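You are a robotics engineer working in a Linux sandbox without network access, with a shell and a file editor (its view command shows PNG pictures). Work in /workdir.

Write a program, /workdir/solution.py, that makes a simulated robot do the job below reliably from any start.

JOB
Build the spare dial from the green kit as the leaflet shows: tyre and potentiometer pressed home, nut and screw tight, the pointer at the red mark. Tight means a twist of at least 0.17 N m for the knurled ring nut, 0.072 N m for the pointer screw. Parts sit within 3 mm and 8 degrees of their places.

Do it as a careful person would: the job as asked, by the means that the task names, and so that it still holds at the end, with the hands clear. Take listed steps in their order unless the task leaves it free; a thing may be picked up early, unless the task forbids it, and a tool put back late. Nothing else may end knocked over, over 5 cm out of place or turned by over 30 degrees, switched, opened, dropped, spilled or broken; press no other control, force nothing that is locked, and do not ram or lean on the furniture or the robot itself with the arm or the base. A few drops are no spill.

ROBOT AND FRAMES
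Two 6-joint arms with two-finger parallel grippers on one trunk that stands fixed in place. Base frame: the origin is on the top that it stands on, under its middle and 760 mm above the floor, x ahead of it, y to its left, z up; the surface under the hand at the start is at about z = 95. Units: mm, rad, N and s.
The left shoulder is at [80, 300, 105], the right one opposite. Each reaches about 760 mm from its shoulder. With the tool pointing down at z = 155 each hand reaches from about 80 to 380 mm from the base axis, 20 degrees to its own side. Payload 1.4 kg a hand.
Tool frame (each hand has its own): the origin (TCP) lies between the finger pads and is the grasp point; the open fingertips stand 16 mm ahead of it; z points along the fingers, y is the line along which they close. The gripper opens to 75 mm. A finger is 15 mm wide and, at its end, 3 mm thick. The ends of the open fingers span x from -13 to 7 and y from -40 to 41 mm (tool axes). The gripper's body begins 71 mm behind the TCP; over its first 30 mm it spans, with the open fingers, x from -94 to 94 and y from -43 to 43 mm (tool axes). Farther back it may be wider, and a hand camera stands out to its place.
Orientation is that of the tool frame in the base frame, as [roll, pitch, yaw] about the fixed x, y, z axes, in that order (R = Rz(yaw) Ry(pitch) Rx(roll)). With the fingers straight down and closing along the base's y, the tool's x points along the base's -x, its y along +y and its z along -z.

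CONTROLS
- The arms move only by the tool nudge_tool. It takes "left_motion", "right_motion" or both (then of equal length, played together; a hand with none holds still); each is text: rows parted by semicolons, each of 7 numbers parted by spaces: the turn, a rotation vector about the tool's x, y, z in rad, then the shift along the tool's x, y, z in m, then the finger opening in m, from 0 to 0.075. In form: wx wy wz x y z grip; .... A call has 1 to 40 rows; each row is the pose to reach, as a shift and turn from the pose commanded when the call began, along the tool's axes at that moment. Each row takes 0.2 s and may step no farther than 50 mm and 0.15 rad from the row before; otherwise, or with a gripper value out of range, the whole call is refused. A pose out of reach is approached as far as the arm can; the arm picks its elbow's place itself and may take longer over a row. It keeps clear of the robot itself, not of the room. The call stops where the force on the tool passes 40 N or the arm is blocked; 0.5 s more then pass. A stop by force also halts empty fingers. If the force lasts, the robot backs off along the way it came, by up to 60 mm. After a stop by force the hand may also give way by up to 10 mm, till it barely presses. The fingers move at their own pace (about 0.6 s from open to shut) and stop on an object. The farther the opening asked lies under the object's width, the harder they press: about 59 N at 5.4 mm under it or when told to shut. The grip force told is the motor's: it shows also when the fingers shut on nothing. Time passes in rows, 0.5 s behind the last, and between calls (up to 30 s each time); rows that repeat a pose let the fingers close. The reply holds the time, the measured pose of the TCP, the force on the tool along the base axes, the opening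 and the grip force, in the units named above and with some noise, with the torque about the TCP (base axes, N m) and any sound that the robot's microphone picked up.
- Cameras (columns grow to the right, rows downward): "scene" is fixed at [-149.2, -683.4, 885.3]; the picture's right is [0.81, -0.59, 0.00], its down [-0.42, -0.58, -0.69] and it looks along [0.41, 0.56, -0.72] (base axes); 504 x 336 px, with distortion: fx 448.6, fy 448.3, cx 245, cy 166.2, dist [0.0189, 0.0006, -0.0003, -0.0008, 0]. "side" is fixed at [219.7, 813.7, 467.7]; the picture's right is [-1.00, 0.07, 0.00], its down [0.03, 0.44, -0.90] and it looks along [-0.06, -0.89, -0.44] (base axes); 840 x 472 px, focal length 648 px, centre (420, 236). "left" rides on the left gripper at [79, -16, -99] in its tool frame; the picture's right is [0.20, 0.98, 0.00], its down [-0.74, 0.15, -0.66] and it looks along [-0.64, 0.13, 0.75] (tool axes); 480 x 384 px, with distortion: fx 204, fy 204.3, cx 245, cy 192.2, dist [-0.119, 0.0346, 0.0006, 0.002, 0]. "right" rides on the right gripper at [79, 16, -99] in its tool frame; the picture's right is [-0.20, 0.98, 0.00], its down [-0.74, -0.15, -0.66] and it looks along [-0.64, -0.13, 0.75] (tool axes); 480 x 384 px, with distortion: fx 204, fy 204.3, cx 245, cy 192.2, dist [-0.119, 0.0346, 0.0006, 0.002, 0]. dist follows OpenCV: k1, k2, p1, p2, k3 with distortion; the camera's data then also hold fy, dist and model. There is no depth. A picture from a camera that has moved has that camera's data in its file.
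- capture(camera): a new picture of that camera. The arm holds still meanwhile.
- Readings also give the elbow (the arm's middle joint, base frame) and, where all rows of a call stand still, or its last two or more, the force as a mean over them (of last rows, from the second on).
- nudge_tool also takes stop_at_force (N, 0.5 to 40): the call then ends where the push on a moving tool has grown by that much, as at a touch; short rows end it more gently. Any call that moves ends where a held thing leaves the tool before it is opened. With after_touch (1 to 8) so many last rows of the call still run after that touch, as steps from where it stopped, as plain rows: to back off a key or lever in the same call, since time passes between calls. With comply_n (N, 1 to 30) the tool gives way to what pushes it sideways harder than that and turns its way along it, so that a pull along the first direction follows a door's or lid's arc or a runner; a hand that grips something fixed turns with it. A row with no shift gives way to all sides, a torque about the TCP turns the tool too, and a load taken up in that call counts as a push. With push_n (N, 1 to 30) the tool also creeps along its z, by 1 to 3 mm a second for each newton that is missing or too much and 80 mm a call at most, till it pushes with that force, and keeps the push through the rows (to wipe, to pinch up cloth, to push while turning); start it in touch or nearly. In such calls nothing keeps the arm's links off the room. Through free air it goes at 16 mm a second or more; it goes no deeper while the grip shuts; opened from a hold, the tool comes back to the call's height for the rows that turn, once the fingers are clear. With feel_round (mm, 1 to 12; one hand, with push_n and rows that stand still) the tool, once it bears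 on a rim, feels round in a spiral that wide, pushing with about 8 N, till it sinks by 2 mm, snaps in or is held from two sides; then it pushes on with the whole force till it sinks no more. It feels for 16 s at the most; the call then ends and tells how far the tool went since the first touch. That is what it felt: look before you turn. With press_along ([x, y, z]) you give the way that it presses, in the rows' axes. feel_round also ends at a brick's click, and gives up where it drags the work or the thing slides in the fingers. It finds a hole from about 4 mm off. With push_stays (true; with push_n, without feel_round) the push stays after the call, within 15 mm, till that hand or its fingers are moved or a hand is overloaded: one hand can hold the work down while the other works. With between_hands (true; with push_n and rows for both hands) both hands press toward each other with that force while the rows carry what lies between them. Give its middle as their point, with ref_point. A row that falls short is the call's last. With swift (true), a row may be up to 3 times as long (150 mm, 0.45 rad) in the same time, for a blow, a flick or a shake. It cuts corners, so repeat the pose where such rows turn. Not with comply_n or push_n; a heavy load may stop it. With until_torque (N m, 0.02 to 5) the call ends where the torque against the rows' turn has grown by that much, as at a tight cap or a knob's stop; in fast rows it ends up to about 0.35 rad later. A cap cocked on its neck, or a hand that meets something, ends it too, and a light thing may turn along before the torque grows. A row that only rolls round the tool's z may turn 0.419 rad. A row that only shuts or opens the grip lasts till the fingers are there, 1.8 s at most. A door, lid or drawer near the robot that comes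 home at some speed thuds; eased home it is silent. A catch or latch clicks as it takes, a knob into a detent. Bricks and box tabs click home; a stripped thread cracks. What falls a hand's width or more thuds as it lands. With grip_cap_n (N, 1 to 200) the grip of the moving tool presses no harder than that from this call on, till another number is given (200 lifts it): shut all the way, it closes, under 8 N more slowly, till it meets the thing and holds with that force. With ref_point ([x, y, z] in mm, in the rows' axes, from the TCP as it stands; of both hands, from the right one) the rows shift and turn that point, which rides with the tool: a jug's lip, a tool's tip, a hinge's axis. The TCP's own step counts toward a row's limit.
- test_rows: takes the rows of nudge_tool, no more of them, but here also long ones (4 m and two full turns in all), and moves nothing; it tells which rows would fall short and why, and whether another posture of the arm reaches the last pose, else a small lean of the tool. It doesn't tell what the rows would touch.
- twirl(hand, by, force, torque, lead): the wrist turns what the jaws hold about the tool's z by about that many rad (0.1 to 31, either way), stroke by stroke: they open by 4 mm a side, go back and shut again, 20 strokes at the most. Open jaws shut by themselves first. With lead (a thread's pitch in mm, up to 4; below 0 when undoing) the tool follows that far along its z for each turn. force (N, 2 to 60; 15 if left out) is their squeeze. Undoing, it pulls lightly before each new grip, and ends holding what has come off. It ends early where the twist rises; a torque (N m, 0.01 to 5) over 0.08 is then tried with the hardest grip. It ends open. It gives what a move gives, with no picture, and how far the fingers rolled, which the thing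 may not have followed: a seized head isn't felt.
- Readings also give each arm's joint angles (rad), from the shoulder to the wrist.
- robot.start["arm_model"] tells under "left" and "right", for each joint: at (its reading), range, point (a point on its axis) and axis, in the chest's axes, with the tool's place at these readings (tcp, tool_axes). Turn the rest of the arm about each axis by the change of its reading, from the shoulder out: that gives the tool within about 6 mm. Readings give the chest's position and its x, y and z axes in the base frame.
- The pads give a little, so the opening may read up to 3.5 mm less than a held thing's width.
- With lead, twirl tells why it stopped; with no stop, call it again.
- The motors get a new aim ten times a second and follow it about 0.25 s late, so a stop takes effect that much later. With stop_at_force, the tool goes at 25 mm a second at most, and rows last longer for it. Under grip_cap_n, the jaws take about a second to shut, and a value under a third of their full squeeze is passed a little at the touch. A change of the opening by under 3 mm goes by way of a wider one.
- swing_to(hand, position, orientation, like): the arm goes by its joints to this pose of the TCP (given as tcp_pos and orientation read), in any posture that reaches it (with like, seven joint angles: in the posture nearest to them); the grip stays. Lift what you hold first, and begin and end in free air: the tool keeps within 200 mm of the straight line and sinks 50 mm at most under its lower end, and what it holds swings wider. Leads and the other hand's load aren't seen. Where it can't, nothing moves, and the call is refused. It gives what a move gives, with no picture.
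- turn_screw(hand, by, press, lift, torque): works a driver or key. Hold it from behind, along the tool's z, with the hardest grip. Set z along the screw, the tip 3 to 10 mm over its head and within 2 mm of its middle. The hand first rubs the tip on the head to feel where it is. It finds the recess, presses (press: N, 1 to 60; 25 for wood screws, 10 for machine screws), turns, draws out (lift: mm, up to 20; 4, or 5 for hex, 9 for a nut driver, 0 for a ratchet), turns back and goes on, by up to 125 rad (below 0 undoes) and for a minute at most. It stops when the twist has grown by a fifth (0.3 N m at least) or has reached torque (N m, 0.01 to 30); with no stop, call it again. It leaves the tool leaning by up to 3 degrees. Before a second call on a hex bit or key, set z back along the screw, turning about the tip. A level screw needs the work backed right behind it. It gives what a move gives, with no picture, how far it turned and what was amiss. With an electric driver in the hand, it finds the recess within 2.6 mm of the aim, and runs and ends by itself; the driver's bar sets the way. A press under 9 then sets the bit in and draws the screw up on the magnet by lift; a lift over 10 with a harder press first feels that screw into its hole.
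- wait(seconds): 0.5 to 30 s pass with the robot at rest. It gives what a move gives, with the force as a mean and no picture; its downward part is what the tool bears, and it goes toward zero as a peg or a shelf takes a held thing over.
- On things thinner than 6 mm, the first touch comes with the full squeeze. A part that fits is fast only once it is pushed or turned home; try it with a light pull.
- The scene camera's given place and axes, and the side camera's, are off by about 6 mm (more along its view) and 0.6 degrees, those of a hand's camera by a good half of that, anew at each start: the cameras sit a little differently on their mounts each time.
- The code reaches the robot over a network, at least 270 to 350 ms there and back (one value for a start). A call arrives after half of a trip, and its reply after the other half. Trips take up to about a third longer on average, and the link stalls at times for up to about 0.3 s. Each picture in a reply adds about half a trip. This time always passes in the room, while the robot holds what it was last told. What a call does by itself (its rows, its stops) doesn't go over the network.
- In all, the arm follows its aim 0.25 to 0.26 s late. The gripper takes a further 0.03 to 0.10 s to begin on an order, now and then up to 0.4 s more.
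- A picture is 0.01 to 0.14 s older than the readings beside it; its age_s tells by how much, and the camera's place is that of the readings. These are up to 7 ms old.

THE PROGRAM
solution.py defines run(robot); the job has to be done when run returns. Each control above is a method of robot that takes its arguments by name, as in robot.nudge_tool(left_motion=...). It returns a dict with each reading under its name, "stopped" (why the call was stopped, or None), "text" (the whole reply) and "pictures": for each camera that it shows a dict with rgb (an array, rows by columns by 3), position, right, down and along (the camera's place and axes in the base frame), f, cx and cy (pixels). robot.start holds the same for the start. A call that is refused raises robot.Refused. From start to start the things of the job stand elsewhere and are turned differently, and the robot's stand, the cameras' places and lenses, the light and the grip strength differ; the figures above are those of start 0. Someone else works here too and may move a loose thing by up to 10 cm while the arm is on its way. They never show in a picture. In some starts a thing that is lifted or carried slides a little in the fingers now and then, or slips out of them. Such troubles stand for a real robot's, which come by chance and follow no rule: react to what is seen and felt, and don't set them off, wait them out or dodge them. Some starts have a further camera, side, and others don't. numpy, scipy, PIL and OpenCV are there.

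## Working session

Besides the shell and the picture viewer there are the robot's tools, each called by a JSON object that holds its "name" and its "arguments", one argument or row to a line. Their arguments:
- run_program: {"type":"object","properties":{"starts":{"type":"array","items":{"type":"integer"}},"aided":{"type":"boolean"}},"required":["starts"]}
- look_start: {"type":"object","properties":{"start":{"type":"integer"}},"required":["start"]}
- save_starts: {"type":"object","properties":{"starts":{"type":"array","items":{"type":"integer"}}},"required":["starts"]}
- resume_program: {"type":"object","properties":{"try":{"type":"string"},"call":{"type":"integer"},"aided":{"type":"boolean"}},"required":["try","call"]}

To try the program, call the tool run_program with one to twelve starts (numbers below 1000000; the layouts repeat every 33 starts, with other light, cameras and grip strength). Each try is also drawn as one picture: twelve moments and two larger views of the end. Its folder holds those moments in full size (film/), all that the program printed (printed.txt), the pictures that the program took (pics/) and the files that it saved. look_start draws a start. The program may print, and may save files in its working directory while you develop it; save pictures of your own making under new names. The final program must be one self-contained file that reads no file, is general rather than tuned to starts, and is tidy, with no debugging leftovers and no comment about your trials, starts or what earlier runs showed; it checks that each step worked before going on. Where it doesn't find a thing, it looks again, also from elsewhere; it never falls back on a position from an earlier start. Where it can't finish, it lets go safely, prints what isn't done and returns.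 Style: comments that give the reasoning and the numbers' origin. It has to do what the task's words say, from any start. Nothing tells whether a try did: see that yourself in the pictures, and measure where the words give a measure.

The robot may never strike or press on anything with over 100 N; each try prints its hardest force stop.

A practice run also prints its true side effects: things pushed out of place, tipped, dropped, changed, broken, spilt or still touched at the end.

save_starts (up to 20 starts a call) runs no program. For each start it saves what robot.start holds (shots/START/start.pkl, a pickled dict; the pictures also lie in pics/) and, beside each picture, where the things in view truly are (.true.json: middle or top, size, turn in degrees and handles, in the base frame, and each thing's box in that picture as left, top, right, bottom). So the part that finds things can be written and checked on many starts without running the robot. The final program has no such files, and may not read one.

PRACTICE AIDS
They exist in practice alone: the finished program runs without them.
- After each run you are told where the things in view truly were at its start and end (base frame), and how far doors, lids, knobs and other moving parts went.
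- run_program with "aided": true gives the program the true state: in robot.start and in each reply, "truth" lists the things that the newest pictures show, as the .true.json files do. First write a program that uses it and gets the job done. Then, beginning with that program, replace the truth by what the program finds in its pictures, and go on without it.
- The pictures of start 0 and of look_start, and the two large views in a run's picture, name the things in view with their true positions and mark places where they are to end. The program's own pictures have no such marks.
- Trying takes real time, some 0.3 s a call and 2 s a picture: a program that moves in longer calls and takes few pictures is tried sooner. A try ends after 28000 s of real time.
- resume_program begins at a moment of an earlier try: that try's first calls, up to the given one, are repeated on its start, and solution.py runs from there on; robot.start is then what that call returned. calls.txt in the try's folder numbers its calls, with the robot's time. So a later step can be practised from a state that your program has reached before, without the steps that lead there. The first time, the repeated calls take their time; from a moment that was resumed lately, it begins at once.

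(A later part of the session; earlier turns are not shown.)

```bash
cd /workdir; cat src/f_cell.py src/g_find.py src/z_run.py
```

```text
# ---------------------------------------------------------------------------- room to move

# What stands round the board, in the kit's frame; triangulated from hand-camera pictures.
FLOOR = [box(-400, 600, -900, 325, -50, 0), box(*BOARD, 0, BOARD_TOP)]
FURNITURE = [box(-12, 330, -1100, -299, 78, 96), Round(18, 0, 80, at=(12, -325)),   # shelf, its leg
             box(5, 330, -1100, -400, 96, 125),                     # switch and wiring on the shelf
             box(130, 240, -370, -295, 96, 215),                    # battery
             box(140, 700, 378, 900, -200, 222),                    # cabinet ...
             box(105, 150, 415, 900, -200, 190), box(195, 600, 312, 380, 110, 140)]     # its handles
FURNITURE += [box(130 + 0.78 * z, 400, -145, 275, z, z + 20) for z in range(0, 300, 20)]   # leaflet
SHELF = Part('shelf', FURNITURE[:2], T=np.eye(4))
RED_LEAD = np.vstack([line(a, b, 10, 0)[0] for a, b in (
    ((23, -400, 105), (28, -292, 98)), ((28, -292, 98), (64, -271, 89)),
    ((64, -271, 89), (112, -251, 107)), ((112, -251, 107), (140, -258, 160)),
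    ((140, -258, 160), (150, -300, 205)))])

# The hand as balls (x, y, z, radius): one finger, with y from half the opening, and the rest.
FINGER_BALLS = np.array([(x, y, z, r) for xs, y, z, r in (
    ((5, 0, -5), 1.4, 14, 1.8), ((5, -2, -10), 2, 8, 2.6), ((4, -6, -16), 2.8, 0, 3.4),
    ((3, -10, -24), 3.8, -11, 4.6), ((0, -18, -37), 8, -30, 9), ((-4, -30, -58), 12, -52, 13))
    for x in xs])
BODY_BALLS = np.array([(x, y, -86, 20) for x in (-75, -45, -15) for y in (-34, 0, 34)]
                      + [(30, 0, -112, 20), (-44, 0, -130, 36), (*WRIST, 48)])


def balls_of(hand, q, opening, load=True):
    """The arm at the readings q as balls in the kit's frame: the hand's, then the links'."""
    T = hand.true_pose(q)
    read, points, axes = hand.chain.forward(q)
    fingers = [(FINGER_BALLS + (0, opening / 2, 0, 0)) * (1, sign, 1, 1) for sign in (-1, 1)]
    own = np.vstack(fingers + [BODY_BALLS, (*hand.lens[:3, 3], 22)])
    own[:, :3] = apply(T, own[:, :3])
    if hand.held and load:
        P = apply(T @ hand.hold, hand.held.hull)
        own = np.vstack([own, np.c_[P, np.zeros(len(P))]])
    links = np.vstack([np.linspace(points[0] - (0, 0, 30), points[1], 2),      # base
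                       np.linspace(points[1], points[2], 7)[1:],               # upper arm
                       np.linspace(points[2], points[3], 7)[1:], points[4]])   # forearm, wrist motor
    links = np.vstack([apply(hand.base, links[:8]), apply(T @ inv(read), links[8:])])
    return own, np.c_[links, np.full(len(links), 42.0)]


def gap(a, b):
    """The least distance between two sets of balls."""
    return (norm(a[:, None, :3] - b[:, :3]) - a[:, 3:] - b[:, 3]).min()


class Cell:
    """Both arms and what they must keep clear of."""

    def __init__(self, robot, kit):
        self.robot = robot
        self.sounds = []                    # what has been heard of the catches, in its order
        self.hands = [Hand(robot, side, kit, self.sounds) for side in ('left', 'right')]
        self.parts = kit_parts()            # those not yet mounted, and the driver
        self.named = {part.name: part for part in self.parts}
        self.dial = Part('dial', list(FOOT), T=np.eye(4))
        self.mast = [Round(50, 0, 700, at=inv(kit)[:2, 3])]     # the robot's own camera mast
        for part in self.parts:
            part.T = part.stand and upright(part.stand)

    def other(self, hand):
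        return self.hands[hand is self.hands[0]]

    def things(self, *but):
        return [part for part in self.parts + [self.dial] if part.T is not None and part not in but]

    def clearance(self, P, but=()):
        """How far the points P are from the kit's fittings and parts. A lost one may still be there."""
        places = [(part, part.last if part.T is None else part.T) for part in self.parts + [self.dial]]
        return np.min([distance(FITTINGS, P)] + [distance(part.solids, apply(inv(T), P))
                                                 for part, T in places if T is not None and part not in but], 0)

    def room(self, hand, qs, opening, but=(), alone=False):
        """For each of the readings qs: the gaps to small things, to the bench and to the rest.

        alone leaves out the hand's load, and all of the other arm but its base."""
        arms = [balls_of(hand, q, opening, not alone) for q in qs]
        balls = np.array([np.vstack([own, links[8:]]) for own, links in arms])
        P, radius = balls[..., :3], balls[..., 3]
        large = np.minimum(distance(FURNITURE + self.mast, P),
                           norm(P[..., None, :] - RED_LEAD).min(-1) - 4)
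        large = (large - radius).min(1)
        other = self.other(hand)
        others = np.vstack(balls_of(other, other.q, other.width))
        for i, (own, links) in enumerate(arms):
            large[i] = min(large[i], gap(own, links[:6]),
                           gap(balls[i], others[-15:-13] if alone else others) - 15)
        floor = distance(FLOOR, P) - radius - 8 * (radius > 10)     # only the fingers may come close
        return np.c_[(self.clearance(P, but) - radius).min(1), floor.min(1), large]

    def rate(self, hand, T, way, opening, but=()):
        """How well the hand can come to the pose T from way (a vector) off: 0 for not at all, to 1."""
        q = hand.reading_for(T)
        off = None if q is None else hand.reading_for(hand.eased(shifted(T, way)), q)
        if off is None:
            return 0.0
        small, floor, large = self.room(hand, [q, (q + off) / 2, off], opening, but, True).min(0)
        leeway = min(hand.chain.leeway(q), hand.chain.leeway(off) + 0.05)
        # Full marks from 8 mm to small things, 24 mm to furniture and 0.25 rad to the joints' ends.
        return np.clip([(small - 0.5) / 7.5, (large - 6) / 18, (leeway - 0.03) / 0.22, 99 * floor],
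                       0, 1).prod()

    def route(self, hand, goal, opening, wanted):
        """Joint readings to pass through on the way to goal with the wanted room; or None."""
        ends = self.room(hand, [hand.q, goal], opening)

        def free(a, b):
            qs = joint_steps(hand, a, b, 12)
            tips = np.array([hand.true_pose(q)[:3, 3] for q in [hand.q, goal] + qs])
            # Next to its ends the way may be as tight as they are.
            near = ends - 2 + 0.15 * norm(tips[2:, None] - tips[:2])[..., None]
            return (self.room(hand, qs, opening) >= np.minimum(wanted, near.min(1))).all()

        if free(hand.q, goal):
            return [goal]
        leave, come = ([q for q in self.exits(hand, end) if free(end, q)] for end in (hand.q, goal))
        length = lambda *way: np.abs(np.diff([hand.q, *way, goal], axis=0)).max(1).sum()
        for a, b in sorted(((a, b) for a in leave for b in come), key=lambda ab: length(*ab))[:60]:
            if free(a, b):
                return [a, b, goal]
        # Else by way of a place on the robot's side of the board, where the air is free.
        detours = [hand.reading_for(pointing_down((x, y, z), heading_of(hand.true_pose(q)), pitch * DEG))
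                   for q in ((hand.q + goal) / 2, goal) for z, pitch in ((130, 0), (180, 20))
                   for x in (-30, -100) for y in range(-420, 421, 70)]
        for via in sorted((q for q in detours if q is not None), key=length)[:40]:
            a = next((a for a in leave if free(a, via)), None)
            b = next((b for b in come if a is not None and free(via, b)), None)
            if b is not None:
                return [a, via, b, goal]
        return None

    def exits(self, hand, q):
        """Readings over the pose of q, behind it, and toward the dial, where nothing hangs over."""
        T = hand.true_pose(q)
        out, ways = level(hand.bearing(T[:3, 3])), []
        # The wrist's range ends at a height of 160 mm unless the tool leans outward.
        for z, back, lean in ((75, 0, 0), (105, 0, 0), (135, 0, 0), (135, 50, 0), (165, 10, 15),
                              (195, 30, 25)):
            if z > T[2, 3] + 10:
                ways.append(np.r_[(z - T[2, 3]) * EZ - back * out, np.cross(out, EZ) * lean * DEG])
        inward = -level(np.arctan2(T[1, 3], T[0, 3]))
        if norm(T[:2, 3]) > 180 or T[2, 2] > -np.cos(15 * DEG):
            ways += [np.r_[way, 0, 0, 0] for way in (-50 * T[:3, 2], 50 * inward, 70 * inward + 30 * EZ,
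                                                     50 * (EZ - out), 50 * (EZ - T[:3, 2]))]
        found = [hand.reading_for(moved(T, way), q) for way in ways]
        return [q] + [other for other in found if other is not None]

    def travel(self, hand, T, opening=OPEN):
        """Takes the hand to the true pose T round all obstacles, and empty fingers to opening."""
        goal = hand.reading_for(hand.eased(T))
        if goal is None:
            raise Trouble(f'the {hand.side} hand cannot reach a place')
        opening = hand.opening if hand.held else opening
        width = hand.width if hand.held else max(hand.width, opening)
        # A finger's breadth of room if it can be had, else what the arm needs at the least.
        way = self.route(hand, goal, width, (14, 14, 18)) or self.route(hand, goal, width, (6, 8, 10))
        if way is None:
            raise Trouble(f'the {hand.side} hand finds no free way')
        aims, at = [], hand.q
        for q in way:
            if q is not at:
                aims += [hand.chain.forward(s)[0] for s in joint_steps(hand, at, q, 38)]
                aims.append(aims[-1])       # lest the arm, which trails, cut the corner
                at = q
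        aims.pop()
        # The fingers change late, when nothing that they have let go of is between them any more.
        openings = [hand.opening] * (len(aims) - 4) + [opening] * min(4, len(aims))
        for k in range(0, len(aims), 40):
            if hand.send(aims[k:k + 40], openings[k:k + 40]):
                raise Trouble(f'the {hand.side} hand was stopped on its way')
        hand.trim()

    def park(self, hand):
        """Takes the hand out to its own side, where it is in nobody's way or light."""
        side = 1 if hand.side == 'left' else -1
        T = pointing_down(hand.shoulder * (1, 1, 0) + (140, side * 170, 150), side * 50 * DEG)
        if norm(hand.tool[:3, 3] - T[:3, 3]) > 40:
            self.travel(hand, T)

    def make_way(self, hand):
        """Parks the other hand, so that this one has the board to itself."""
        self.park(self.other(hand))


def joint_steps(hand, a, b, step):
    """Readings from a to b, so close that the tool goes about step mm, or 0.125 rad, at most."""
    poses = [hand.chain.forward(q)[0] for q in np.linspace(a, b, 5)]
    ways = np.array([between(A, B) for A, B in zip(poses, poses[1:])])
    count = int(4 * max(norm(ways[:, :3]).max() / step, norm(ways[:, 3:]).max() / 0.125)) + 1
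    return list(np.linspace(a, b, count + 1)[1:])


# ---------------------------------------------------------------------------- looking round

# Tool poses (place, heading, pitch) whose pictures together show the board and the bench round it.
SURVEY = [((-60, -190, 175), 40, 10), ((-20, -140, 110), 60, 0),
          ((20, 100, 185), -20, 15), ((0, 40, 130), -30, 0), ((-20, 155, 130), 70, 0)]
# Plain shapes first: what is found no longer misleads the search for the rest.
LOOSE = ['tyre', 'nut', 'potentiometer', 'pointer']


class Scout(Cell):
    """Keeps track of where the parts are."""

    def __init__(self, robot, kit):
        super().__init__(robot, kit)
        self.view = None        # the newest picture

    def look(self, hand):
        """A picture in which the board is found, and with it the hand's true pose."""
        self.view = hand.look()
        if not self.view.located:
            hand.doubt()
            self.view = hand.look()
        return self.view

    def look_from(self, hand, T):
        """The view from the tool pose T; None if the hand cannot get there."""
        if hand.held or self.rate(hand, T, 0 * EZ, OPEN) == 0:
            return None
        try:
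            self.make_way(hand)
            self.travel(hand, T)
        except Trouble as trouble:
            print(f'{trouble}; looking from elsewhere')
            return None
        return self.look(hand)

    def acquaint(self, hand):
        """Until it has seen the board an arm may be 30 mm off, so it first does that in free air."""
        for y, turn in ((150, 0), (110, 40), (190, -40), (60, 0)):
            if hand.sightings < 2:
                place = np.array([-40, np.clip(hand.shoulder[1], -y, y), 140])
                self.look_from(hand, pointing_down(place, hand.bearing(place) + turn * DEG))

    def nearer_first(self, p):
        return sorted(self.hands, key=lambda hand: norm(hand.shoulder[:2] - p[:2]))

    def survey_views(self):
        for place, heading, pitch in SURVEY:
            for hand in self.nearer_first(np.array(place)):
                view = self.look_from(hand, pointing_down(place, heading * DEG, pitch * DEG))
                if view is not None:
                    yield view
                    break

    def views_round(self, p):
        """Pictures of the place p from three sides, then of the whole bench, then of its rim."""
        rim = [(x, y) for x in (-110, 60) for y in (-240, -80, 80, 240)]
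        places = [p] + sorted(np.array(rim, float), key=lambda other: norm(other - p[:2]))
        for place in places:
            for turn in (0, 70, -70) if place is p else (0,):
                for hand, (back, z) in product(self.nearer_first(place),
                                               ((-10, 105), (30, 135), (-20, 135), (80, 135))):
                    heading = hand.bearing(place) + turn * DEG
                    T = pointing_down((*place[:2], z) - back * level(heading), heading)
                    view = self.look_from(hand, T)
                    if view is not None:
                        yield view
                        break
            if place is p:
                yield from self.survey_views()

    def backdrop(self, part):
        return [BACKDROP, SHELF] + self.things(part)

    def confirm(self, part, view):
        """Refines the part's pose from the view, or finds it gone. A view that cannot tell leaves it.

        Right under the hand the board need not show: there it counts where the part is to the hand."""
        others = self.backdrop(part)
        near = norm(view.T[:3, 3] - part.T[:3, 3]) < 300
        placed = view.located or norm(view.tool[:3, 3] - apply(part.T, part.grasp_point)) < part.clear + 25
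        if not (near and placed and Outline(view, part, part.T, others).in_sight > 0.45):
            return False
        views, T = part.views[-3:] + (view,), part.T
        if part.kept_at(T) and abs(T[2, 3] - part.stand[2]) < 4:
            quality, T = refit(views, part, upright(part.stand, yaw_of(T)), others, slack=0.7)
            if part.name == 'screw':    # a few pixels only: the fingers tell better whether it is there
                quality = max(quality, part.proof)
        else:
            turns = np.array([0, -12, 12, -24, 24] if part.flats and stands(T) else [0]) * DEG
            guesses = slide_search(view, part, [T @ upright(0, turn) for turn in turns], 8, others)
            quality, T = max((refit(views, part, guess, others) for guess in [T] + guesses[:2]),
                             key=lambda found: found[0])
        if quality < part.proof:
            part.lose()
            return False
        part.T, part.views = T, views
        return True

    def matches(self, view, part, fallen, on_dial):
        """The part's best matches in the view, as refit gives them, for each place where it may be."""
        others = self.backdrop(part)
        if on_dial:     # on the dial's broad top, on the part mounted last, or dropped onto the axis
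            decks = {max(s.z1 for s in self.dial.solids if np.ptp(s.outline[:, 0]) > w) for w in (18, 38)}
            found = [search(view, part, others, fallen, deck) for deck in decks]
            places = [self.dial.T @ upright(z * EZ) for z in np.arange(part.home, part.entry + 4, 2)]
        else:
            found = [search(view, part, others, fallen)]
            # The screw's post looks much the same when it is empty.
            kept = part.stand and (part.name != 'screw' or part.kept_at(part.last))
            places = [upright(part.stand)] if kept else []
        return found + [refit([view], part, T, others, slack=0.7) for T in places if not fallen]

    def search(self, part, views, earlier=()):
        """Takes the best match of the part in these views for its pose, if they and the earlier
        ones bear it out. One lost over the dial may lie on it; that takes two views to tell."""
        others, best = self.backdrop(part), (part.proof, None, None)
        views = [view for view in views if view.located]
        witnesses = [view for view in earlier if view.located] + views
        aloft = 1 < len(witnesses) < 4 and part.last is not None and norm(part.last[:2, 3]) < 80
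        for fallen, on_dial in product((False, True), (False, True)[:1 + aloft]):
            for view in views:
                # With more freedom a fallen posture matches a little better by chance.
                best = max([best] + [(borne_out(witnesses, part, T, others) - 0.04 * fallen, T, view)
                                     for quality, T in self.matches(view, part, fallen, on_dial)
                                     if quality > part.proof], key=lambda match: match[0])
            # A part across the board's rim may be propped on it and yet pass for a level one.
            if best[0] > part.proof + 0.1 and not on_rim(part, best[1]) and on_dial == aloft:
                break
        if best[1] is not None:
            part.T, part.views = best[1], (best[2],)
            for view in witnesses:
                if view is not best[2] and likeness(view, part, part.T, others) > min(part.proof, 0.5):
                    part.views = (view,) + part.views

    def orient(self, part):
        """Turns a part with a red mark as its pictures show. Tells whether they leave no doubt."""
        if not part.coloured('red') or not stands(part.T):
            return True
        T, votes = turned_by_red(part.views, part, part.T, self.backdrop(part))
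        if part.flats:          # the flats tell the turn more finely, but for a quarter
            off = wrap(yaw_of(part.T) - yaw_of(T), 90 * DEG)
            T = T @ upright(0, off if abs(off) < 25 * DEG else 0)
        part.T = T
        return votes > 0.3

    def find(self, part):
        """Looks from one place after another until the part is seen, and how it is turned."""
        if part.T is None and self.view is not None:
            self.search(part, [self.view])
        if part.T is not None and self.orient(part):
            return
        place = part.last if part.T is None else part.T
        earlier = []
        for view in self.views_round(np.zeros(3) if place is None else place[:3, 3]):
            if part.T is not None:
                self.confirm(part, view)
            if part.T is None:
                self.search(part, [view], earlier[-3:] if part.bare or len(earlier) < 3 else ())
            earlier.append(view)
            if part.T is not None and (self.orient(part) or len(earlier) > 2):
                return
        raise Trouble(f'the {part.name} is nowhere to be seen')

    def survey(self):
        """Lifts both hands from where they start, and finds the parts that lie about."""
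        for hand in self.hands:
            # Up, back and leaning outward: the hands start over the leaflet and the wiring.
            T = hand.tool
            out = level(hand.bearing(T[:3, 3]))
            back = min(100, norm(T[:2, 3] - hand.shoulder[:2]) - 200)
            T = moved(T, np.r_[35 * EZ - back * out, np.cross(out, EZ) * 10 * DEG])
            if hand.reading_for(T, hand.q) is not None:
                hand.go(T)
        views = list(self.survey_views())
        for part in sorted((p for p in self.parts if not p.stand), key=lambda p: LOOSE.index(p.name)):
            self.search(part, views)
        self.view = None


def on_rim(part, T):
    """Whether some of the part lies over the board and some beside it, or nearly so."""
    outside = box(*BOARD, 0, 0).sideways(apply(T, part.hull)[:, :2])
    return outside.min() < 6 and outside.max() > -6


def find_kit(robot):
    """The kit's frame in the base frame, or None, and the newest readings.

    The fixed cameras show the board. If they do not, the hands draw back 40 mm out of their sight,
    and all cameras look again."""
    reply, cameras = robot.start, list(robot.start['pictures'])
    kit = find_board([View(reply['pictures'][c]) for c in cameras if c in ('scene', 'side')])
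    for _ in range(2):
        if kit is None:
            row = f'0 0 0 0.04 0 -0.01 {OPEN / 1000}'
            reply = robot.nudge_tool(left_motion=row, right_motion=row)
            kit = find_board([View(robot.capture(camera=c)['pictures'][c]) for c in cameras])
    return kit, reply


def run(robot):
    kit, reply = find_kit(robot)
    if kit is None:
        print('Not done: all of the job. The green kit is nowhere to be seen.')
        return
    job = Job(robot, kit)
    for hand in job.hands:
        hand.note(reply)
        hand.aim = hand.read
    steps = job.steps()
    try:
        job.survey()
        while steps:
            name, step, part = steps[0]
            job.persist(step, part)
            job.persist(job.keep_home, job.named['potentiometer'])
            print(f'Done: {name}.')
            steps.pop(0)
    except SETBACKS:
        print('Not done: ' + '; '.join(name for name, _, _ in steps) + '.')
    finally:
        job.rest()
```

```bash
cd /workdir; cat src/h_handle.py
```

```text
# ---------------------------------------------------------------------------- taking and placing

FAIR = 0.04     # the least rating of a grasp that is taken without a second try at it


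def straight_grasps(part):
    """Tool poses in the part's frame that have the fingers along its axis."""
    return [pointing_down((0, 0, part.tips + TIP), heading * DEG)
            for heading in part.flats or range(0, 360, 15)]


def gripped(part, tool):
    """The part's pose in the tool's frame once the pads have squared and centred it."""
    hold = inv(tool) @ part.T
    heading = np.arctan2(-hold[1, 0], hold[1, 1])       # of the pads, about the part's axis
    if part.flats:
        heading = min(np.array(part.flats) * DEG, key=lambda flat: abs(wrap(flat - heading)))
    normal = hold[:3, :3] @ level(heading + np.pi / 2)
    axis = np.cross(normal, EY)
    R = rot(axis * np.arctan2(norm(axis), normal[1]) / (norm(axis) + 1e-9)) @ hold[:3, :3]
    return pose(apply(hold, part.grasp_point) * (1, 0, 1) - R @ part.grasp_point, R)


def off_the_floor(part, T):
    """The tool pose T, drawn back until the open fingers just clear what the part lies on."""
    tips = np.array([(x, y * (part.opening / 2 + d), TIP) for x in (-7.5, 7.5) for y in (-1, 1)
                     for d in (-part.opening / 4, 3)])
    P, underside = apply(T, tips), apply(part.T, part.hull)[:, 2].min()
    floor = underside + 0.5 if underside > 32 else floor_under(P)    # only the dial is so high
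    return T @ pose((0, 0, min(0, (P[:, 2] - floor).min() / -T[2, 2])))


def any_grasps(part):
    """Tool poses that hold the part somehow, each with marks up to 1, the best first.

    Leaning by more than 36 degrees, the gripper's body or its camera would meet the bench."""
    lying = 45 * DEG < tilt_of(part.T) < 135 * DEG
    point = apply(part.T, (0, 0, part.waist) if lying and part.waist else part.grasp_point)
    bite = np.clip(part.width / 3, BITE, 9) if lying else BITE
    rolls = part.sunk and not stands(part.T)            # a fallen screw or driver has no side to keep
    sides = level(np.array(not rolls and part.flats or range(0, 180, 5)) * DEG) @ part.T[:3, :3].T
    x, y, _ = sides[np.abs(sides[:, 2]).argmin()]       # the pads meet this side squarely
    found = []
    for heading, pitch, roll, aside in product(np.arctan2(y, x) + np.arange(0, 360, 15) * DEG,
                                               (0, 12, -12, 24, -24, 36, -36), (0, 15, -15),
                                               (-4, 0, 4) if part.name == 'screw' else (0,)):
        T = pointing_down(point, heading, pitch * DEG) @ pose(R=rot(EX * roll * DEG))
        T = T @ pose((aside, 0, bite - TIP))
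        raised = off_the_floor(part, T)
        # Shutting turns the part by this much; rolling on its side costs it nothing.
        turn = turn_of(part.T[:3, :3].T @ (T @ gripped(part, T))[:3, :3])
        askew = norm(turn * (1, 1, 0 if rolls else part.T[2, 2])) / DEG
        left = bite - norm(raised[:3, 3] - T[:3, 3])
        if askew < 20 and left > (1.5 if lying else -1):
            found.append(((1 - askew / 25) * (1 - abs(pitch) / 120 - abs(roll) / 50), raised))
    return sorted(found, key=lambda grasp: -grasp[0])


def tipped(hold, degrees):
    """The turn of an upright part by so much that takes the hand that holds it toward upright."""
    axis = np.cross(hold[2, :3], -EZ)
    return pose(R=rot(axis / (norm(axis) + 1e-9) * degrees * DEG))


def settled(part, T):
    """The pose in which a part comes to rest that is let go at T."""
    if tilt_of(T) > 35 * DEG:
        return rested(part, T)
    return upright(part.stand if part.kept_at(T) else (*T[:2, 3], BOARD_TOP), yaw_of(T))


def good_enough(options):
    """The first of these (marks, pose) with marks over a half, or else the best."""
    best = (0, None)
    for option in options:
        best = max(best, option, key=lambda option: option[0])
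        if best[0] > 0.5:
            break
    return best


def holds_straight(hand):
    """Pushing and turning work only with the fingers about along the part's axis, and well on it."""
    return hand.hold[2, 2] < -np.cos(12 * DEG) and hand.hold[2, 3] < hand.held.tips + TIP + 16


def turns_of(part, T):
    """The poses at T that will do: one for a keyed part, any turn for the others."""
    return [T @ upright(0, yaw * DEG) for yaw in ([0] if part.keyed else range(0, 360, 15))]


class Handler(Scout):
    """Takes parts, turns them in its grip by way of the board, and puts them down."""

    def __init__(self, robot, kit):
        super().__init__(robot, kit)
        self.failed = []        # the grasps (hand, tool pose) tried since something was last taken

    def rate_pick(self, hand, part, T):
        again = sum(other is hand and norm(between(T, tried) / (15, 15, 15, 0.4, 0.4, 0.4)) < 1
                    for other, tried in self.failed)
        return self.rate(hand, T, -part.clear * T[:3, 2], part.opening) * 0.2 ** again

    def rate_put(self, hand, part, hold, goal):
        T = goal @ inv(hold)
        if norm(goal[:2, 3]) < 5:
            if part.name == 'screwdriver':      # only the nearer arm stays upright over the screw
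                return float(hand is self.nearer_first(np.zeros(2))[0])
            return self.rate(hand, T, (part.entry + 10 - goal[2, 3]) * EZ, part.opening, (part, self.dial))
        # The camera should look down on the board, and to find a hole it has to.
        sunk = part.sunk * part.kept_at(goal)
        sight = np.clip(-2 * (T @ hand.lens)[2, 2], 0.3 * (sunk == 0), 1) ** 2
        T = shifted(T, 0.4 * sunk * EZ)         # the last of the way into a holder it may slide
        return sight and sight * (0.6 - 0.4 * T[2, 2]) * self.rate(hand, T, (0.6 * sunk + 15) * EZ,
                                                                   part.opening, (part,))

    def home_of(self, part):
        """Where on the dial the part is to be brought."""
        return self.dial.T @ upright((0, 0, part.home))

    def direct_grasp(self, part):
        """The best (marks, hand, tool pose) that takes the part to the dial in one go."""
        best = (0, None, None)
        for hand in self.hands:
            grasps = straight_grasps(part)
            tools = [off_the_floor(part, part.T @ G) for G in grasps]
            picks = [self.rate_pick(hand, part, T) for T in tools]
            if max(picks) == 0:
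                continue
            puts = [self.rate_put(hand, part, inv(G), self.home_of(part)) for G in grasps]
            for T, pick, put in zip(tools, picks, puts):
                # The camera sees most of the board when it looks along it, toward the middle.
                sight = np.cos(heading_of(T) - np.arctan2(-T[1, 3], 150 - T[0, 3]))
                marks = pick * (put if part.keyed else max(puts)) * (0.85 + 0.15 * sight)
                if marks > best[0]:
                    best = (marks, hand, T)
        return best

    def free_spots(self, part, hand, every=3, count=6):
        """Places on the board with room for the part and the fingers, the handiest first."""
        spots = np.array([(x, y, BOARD_TOP) for x in range(-65, 86, 20) for y in range(-210, 211, 20)])
        radius = max(norm(part.hull[:, :2]).max(), 0.35 * part.hull[:, 2].max())
        spots = spots[self.clearance(spots + 8 * EZ, [part]) > radius + 16]
        spots = spots[box(*BOARD, 0, 0).sideways(spots[:, :2]) < -radius - 3]
        # The arm is most at ease some 300 mm from its shoulder, and the way should be short.
        effort = np.abs(norm((spots - hand.shoulder)[:, :2]) - 300) + 0.3 * norm(spots)
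        return spots[np.argsort(effort)][::every][:count]

    def upright_places(self, part, hand, hold):
        """Poses (marks, pose) in which the hand can let the part go so that it ends upright.

        Screw and driver stand only where the kit keeps them. The others are squat, and tip onto
        their base from up to 25 degrees, which spares the hand as much of its lean."""
        if part.name in ('screw', 'screwdriver'):
            goals = [(1 - bool(part.flats) * abs(yaw) / 400, upright(part.stand, yaw * DEG))
                     for yaw in sorted(range(-180, 180, 15), key=abs)]
        else:
            lean = np.arccos(-hold[2, 2]) / DEG
            tilt = 0 if lean < 30 else min(lean - 30, 25)
            goals = [(1 - tilt / 50, rested(part, upright(spot, yaw * DEG) @ tipped(hold, tilt)))
                     for spot in self.free_spots(part, hand) for yaw in range(0, 360, 15)]
        for worth, goal in goals:
            marks = worth * self.rate_put(hand, part, hold, goal)
            if marks > 0:
                yield marks, goal

    def lying_places(self, part, hand, hold):
        """Likewise for a part that cannot be stood up at once: it is laid on its side with its base
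        away from the shoulder, since that way the hand can lean the most when it takes it again."""
        tilt = max(85, np.arccos(-hold[2, 2]) / DEG - 33)       # from over 125 it would fall on its top
        for spot, yaw in product(self.free_spots(part, hand), range(0, 360 * (tilt < 125), 15)):
            R = rot(EZ * yaw * DEG) @ tipped(hold, tilt)[:3, :3]
            goal = rested(part, pose(spot - R @ part.hull.mean(0), R))
            outward = -R[:, 2] @ level(hand.bearing(spot))
            if outward > 0.3 and self.clearance(apply(goal, part.hull), [part]).min() > 10:
                marks = outward * self.rate_put(hand, part, hold, goal)
                if marks > 0:
                    yield marks, goal

    def plan(self, part):
        """The hand and the tool pose with which to take the part."""
        best = self.direct_grasp(part) if stands(part.T) else (0, None, None)
        if best[0] >= FAIR:
            return best[1:]
        options = [(marks * self.rate_pick(hand, part, T), hand, T)
                   for marks, T in any_grasps(part) for hand in self.hands]
        options = sorted((o for o in options if o[0] > 0), key=lambda option: -option[0])[:60]
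        for places in (self.upright_places, self.lying_places):
            for pick, hand, T in options:
                if pick > 4 * best[0]:      # what goes by way of the board is worth half as much
                    put = good_enough(places(part, hand, gripped(part, T)))[0]
                    best = max(best, (pick * put / 2, hand, T), key=lambda option: option[0])
            if best[0] > 0:
                return best[1:]
        raise Trouble(f'no hand can take the {part.name} where it lies')

    def hover(self, part):
        """Brings a hand over the part and sees it there. Returns the hand and its grasp on it."""
        for _ in range(6):
            for other in self.parts:
                if other.T is None or other is part and part.views:
                    self.find(other)
            hand, T = self.plan(part)
            before, grasp = part.T, inv(part.T) @ T
            self.failed.append((hand, T))
            self.acquaint(hand)
            self.make_way(hand)
            self.travel(hand, T @ pose((0, 0, -part.clear)), part.opening)
            view = self.look(hand)
            for other in self.parts:        # someone may have moved any of them meanwhile
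                if other is not part and not other.stand:
                    self.confirm(other, view)
            if not self.confirm(part, view):
                part.lose()
                continue
            oriented, change = self.orient(part), between(before, part.T)
            if oriented and norm(change[:3]) < 6 and norm(change[3:]) < 10 * DEG:
                return hand, grasp
            self.failed.pop()
        raise Trouble(f'the {part.name} is never found where it was seen')

    def see_between_fingers(self, hand, part):
        """A last look places hand and part anew, so that its errors cancel between them."""
        before = hand.tool
        view = self.look(hand)
        guess = shifted(part.T, between(before, hand.tool)[:3] * (1, 1, 0))
        quality, T = refit(part.views[-2:] + (view,), part, guess, self.backdrop(part), 1)
        if quality > part.proof and norm(between(guess, T)[:3]) < 4:
            part.T = T

    def take(self, part):
        """Picks the part up and returns the hand that holds it."""
        hand, grasp = self.hover(part)
        tool = lambda back: off_the_floor(part, part.T @ grasp) @ pose((0, 0, -back))
        hand.go(hand.eased(tool(16)))
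        self.confirm(part, self.look(hand))
        if part.T is None:
            raise Trouble(f'the {part.name} is gone from under the hand')
        hand.settle(tool(14), 1.2)
        if hand.go(tool(1), speed=4, stop_at_force=8) and norm(between(hand.tool, tool(0))[:3]) > 4:
            raise Trouble(f'the fingers have met something on the way to the {part.name}')
        self.see_between_fingers(hand, part)
        hand.settle(tool(0))
        if part.bare and not part.kept_at(part.T):      # so low that the tips must be on the ground
            hand.go(tool(-6), speed=2, stop_at_force=3)
        hand.grip(0)
        # Across the corners a square is up to 1.41 times as wide.
        if not 0.8 * part.width < hand.width < part.width * (1.5 if part.flats else 1.1) + 1.5:
            hand.grip(part.opening)
            part.lose()
            raise Trouble(f'the fingers have missed the {part.name}')
        hand.held, hand.hold = part, gripped(part, hand.tool)
        if part.name == 'screwdriver' and holds_straight(hand) and hand.width > part.width + 2:
            hand.hold = hand.hold @ upright(0, 90 * DEG)    # its wider sides, which look much the same
        part.first = part.T if part.first is None else part.first
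        part.T, part.views, part.last, self.failed = None, (), None, []
        # Back the way it came: far enough to clear the posts and the driver's holder.
        hand.back_off(-hand.tool[:3, 2] * max(28, part.sunk + 12))
        self.look(hand)
        if part.kept_at(hand.load) and hand.load[2, 3] < part.stand[2] + part.sunk + 2:
            part.T = settled(part, hand.load)
            self.let_go(hand)
            raise Trouble(f'the {part.name} has slid back into its holder')
        return hand

    def best_goal(self, hand, T):
        """The best (marks, pose) for the held part among those at T that will do."""
        def marks(goal):
            turn = abs(wrap(heading_of(goal @ inv(hand.hold)) - hand.bearing(T[:3, 3])))
            return self.rate_put(hand, hand.held, hand.hold, goal) * (1 - 0.1 * turn)
        return max(((marks(goal), goal) for goal in turns_of(hand.held, T)), key=lambda g: g[0])

    def holder(self, part):
        return next((hand for hand in self.hands if hand.held is part), None)

    def bring(self, part):
        """Gets the part into a hand that can take it to the dial. Returns the hand and the goal."""
        hand = self.holder(part)
        for _ in range(4):
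            hand = hand or self.take(part)
            marks, goal = self.best_goal(hand, self.home_of(part))
            if marks > 0 and holds_straight(hand):
                return hand, goal
            self.stand_up(hand)
            hand = None
        raise Trouble(f'the {part.name} cannot be held the right way')

    def stand_up(self, hand):
        """Puts the held part down upright, where and so turned that it is easily taken to the dial."""
        part = hand.held

        def onward(put, goal):
            part.T = settled(part, goal)
            marks, part.T = self.direct_grasp(part)[0], None
            return put * max(marks, 1e-3), goal

        places = sorted(self.upright_places(part, hand, hand.hold), key=lambda place: -round(place[0], 1))
        goal = good_enough(onward(*place) for place in places[:40])[1]
        goal = good_enough(self.lying_places(part, hand, hand.hold))[1] if goal is None else goal
        if goal is None:
            raise Trouble(f'there is no place to put the {part.name} down')
        self.put_down(hand, goal)

    def put_down(self, hand, goal):
        part = hand.held
        at = lambda z: shifted(goal, (z - goal[2, 3]) * EZ)
        sunk = part.sunk * part.kept_at(goal)
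        self.align(hand, at, goal[2, 3] + sunk + 6)
        self.feed(hand, at, goal[2, 3], 0.55 * sunk or 7)
        part.T = settled(part, hand.load)
        self.let_go(hand)
        self.confirm(part, self.look(hand))

    def align(self, hand, at, height):
        """Carries the held part to the pose at(height), which pictures on the way may correct."""
        self.make_way(hand)
        self.travel(hand, at(height + 6) @ inv(hand.hold))
        for within in (1.0, 0.5):
            self.aim_load(hand, at, height, within)

    def aim_load(self, hand, at, height, within):
        self.see_dial(self.look(hand))
        hand.settle(at(height) @ inv(hand.hold), within, point=hand.hold[:3, 3])

    def lower(self, hand, T, force):
        """The load toward the pose T at 10 mm a second, until it bears with this force."""
        hand.go(T @ inv(hand.hold), speed=2, stop_at_force=force)

    def feed(self, hand, at, bottom, within):
        """Lowers the held part along at(z) until it bears within so many mm of the height bottom.

        The parts have 0.5 mm of play and the arm lands to 1 mm, so one often bears on a rim. Then it
        feels round there and aims anew by turns; the force grows, in case friction stopped it."""
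        for attempt in range(8):
            self.lower(hand, at(bottom - 14), 4 + attempt / 2)
            height = hand.load[2, 3]
            # What keeps bearing a little high has rather slid in the fingers.
            if height < bottom + within or attempt > 2 and height < min(bottom + 7, hand.held.entry - 2):
                return
            if attempt % 2 == 0:
                hand.circle()
            else:
                hand.go(at(height + 5) @ inv(hand.hold), speed=3)
                # The pads centre a part between them, but it may sit off along them: try both ways.
                hand.hold = shifted(hand.hold, {3: 2.5, 5: -5, 7: 2.5}.get(attempt, 0) * EX)
                self.aim_load(hand, at, height + 3, 0.4)
        hand.back_off(max(hand.held.entry + 8 - height, 15) * EZ)
        raise Trouble(f'the {hand.held.name} does not go down into its place')

    def let_go(self, hand):
        part, hand.held = hand.held, None
        part.last = hand.load
        hand.grip(part.opening)
        hand.back_off(part.clear * (EZ if -hand.tool[2, 2] > np.cos(15 * DEG) else -hand.tool[:3, 2]))

    def see_dial(self, view):
        """The foot has 1 mm of play in its nest, and each push may shift it."""
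        if view.located and norm(view.tool[:2, 3]) < 40:
            T, share = fit_part([view], self.dial, np.eye(4), spread((1, 1, 0.01), (0.01, 0.01, 1)),
                                [BACKDROP], start=self.dial.T)
            if share > 0.4:
                self.dial.T = T
```

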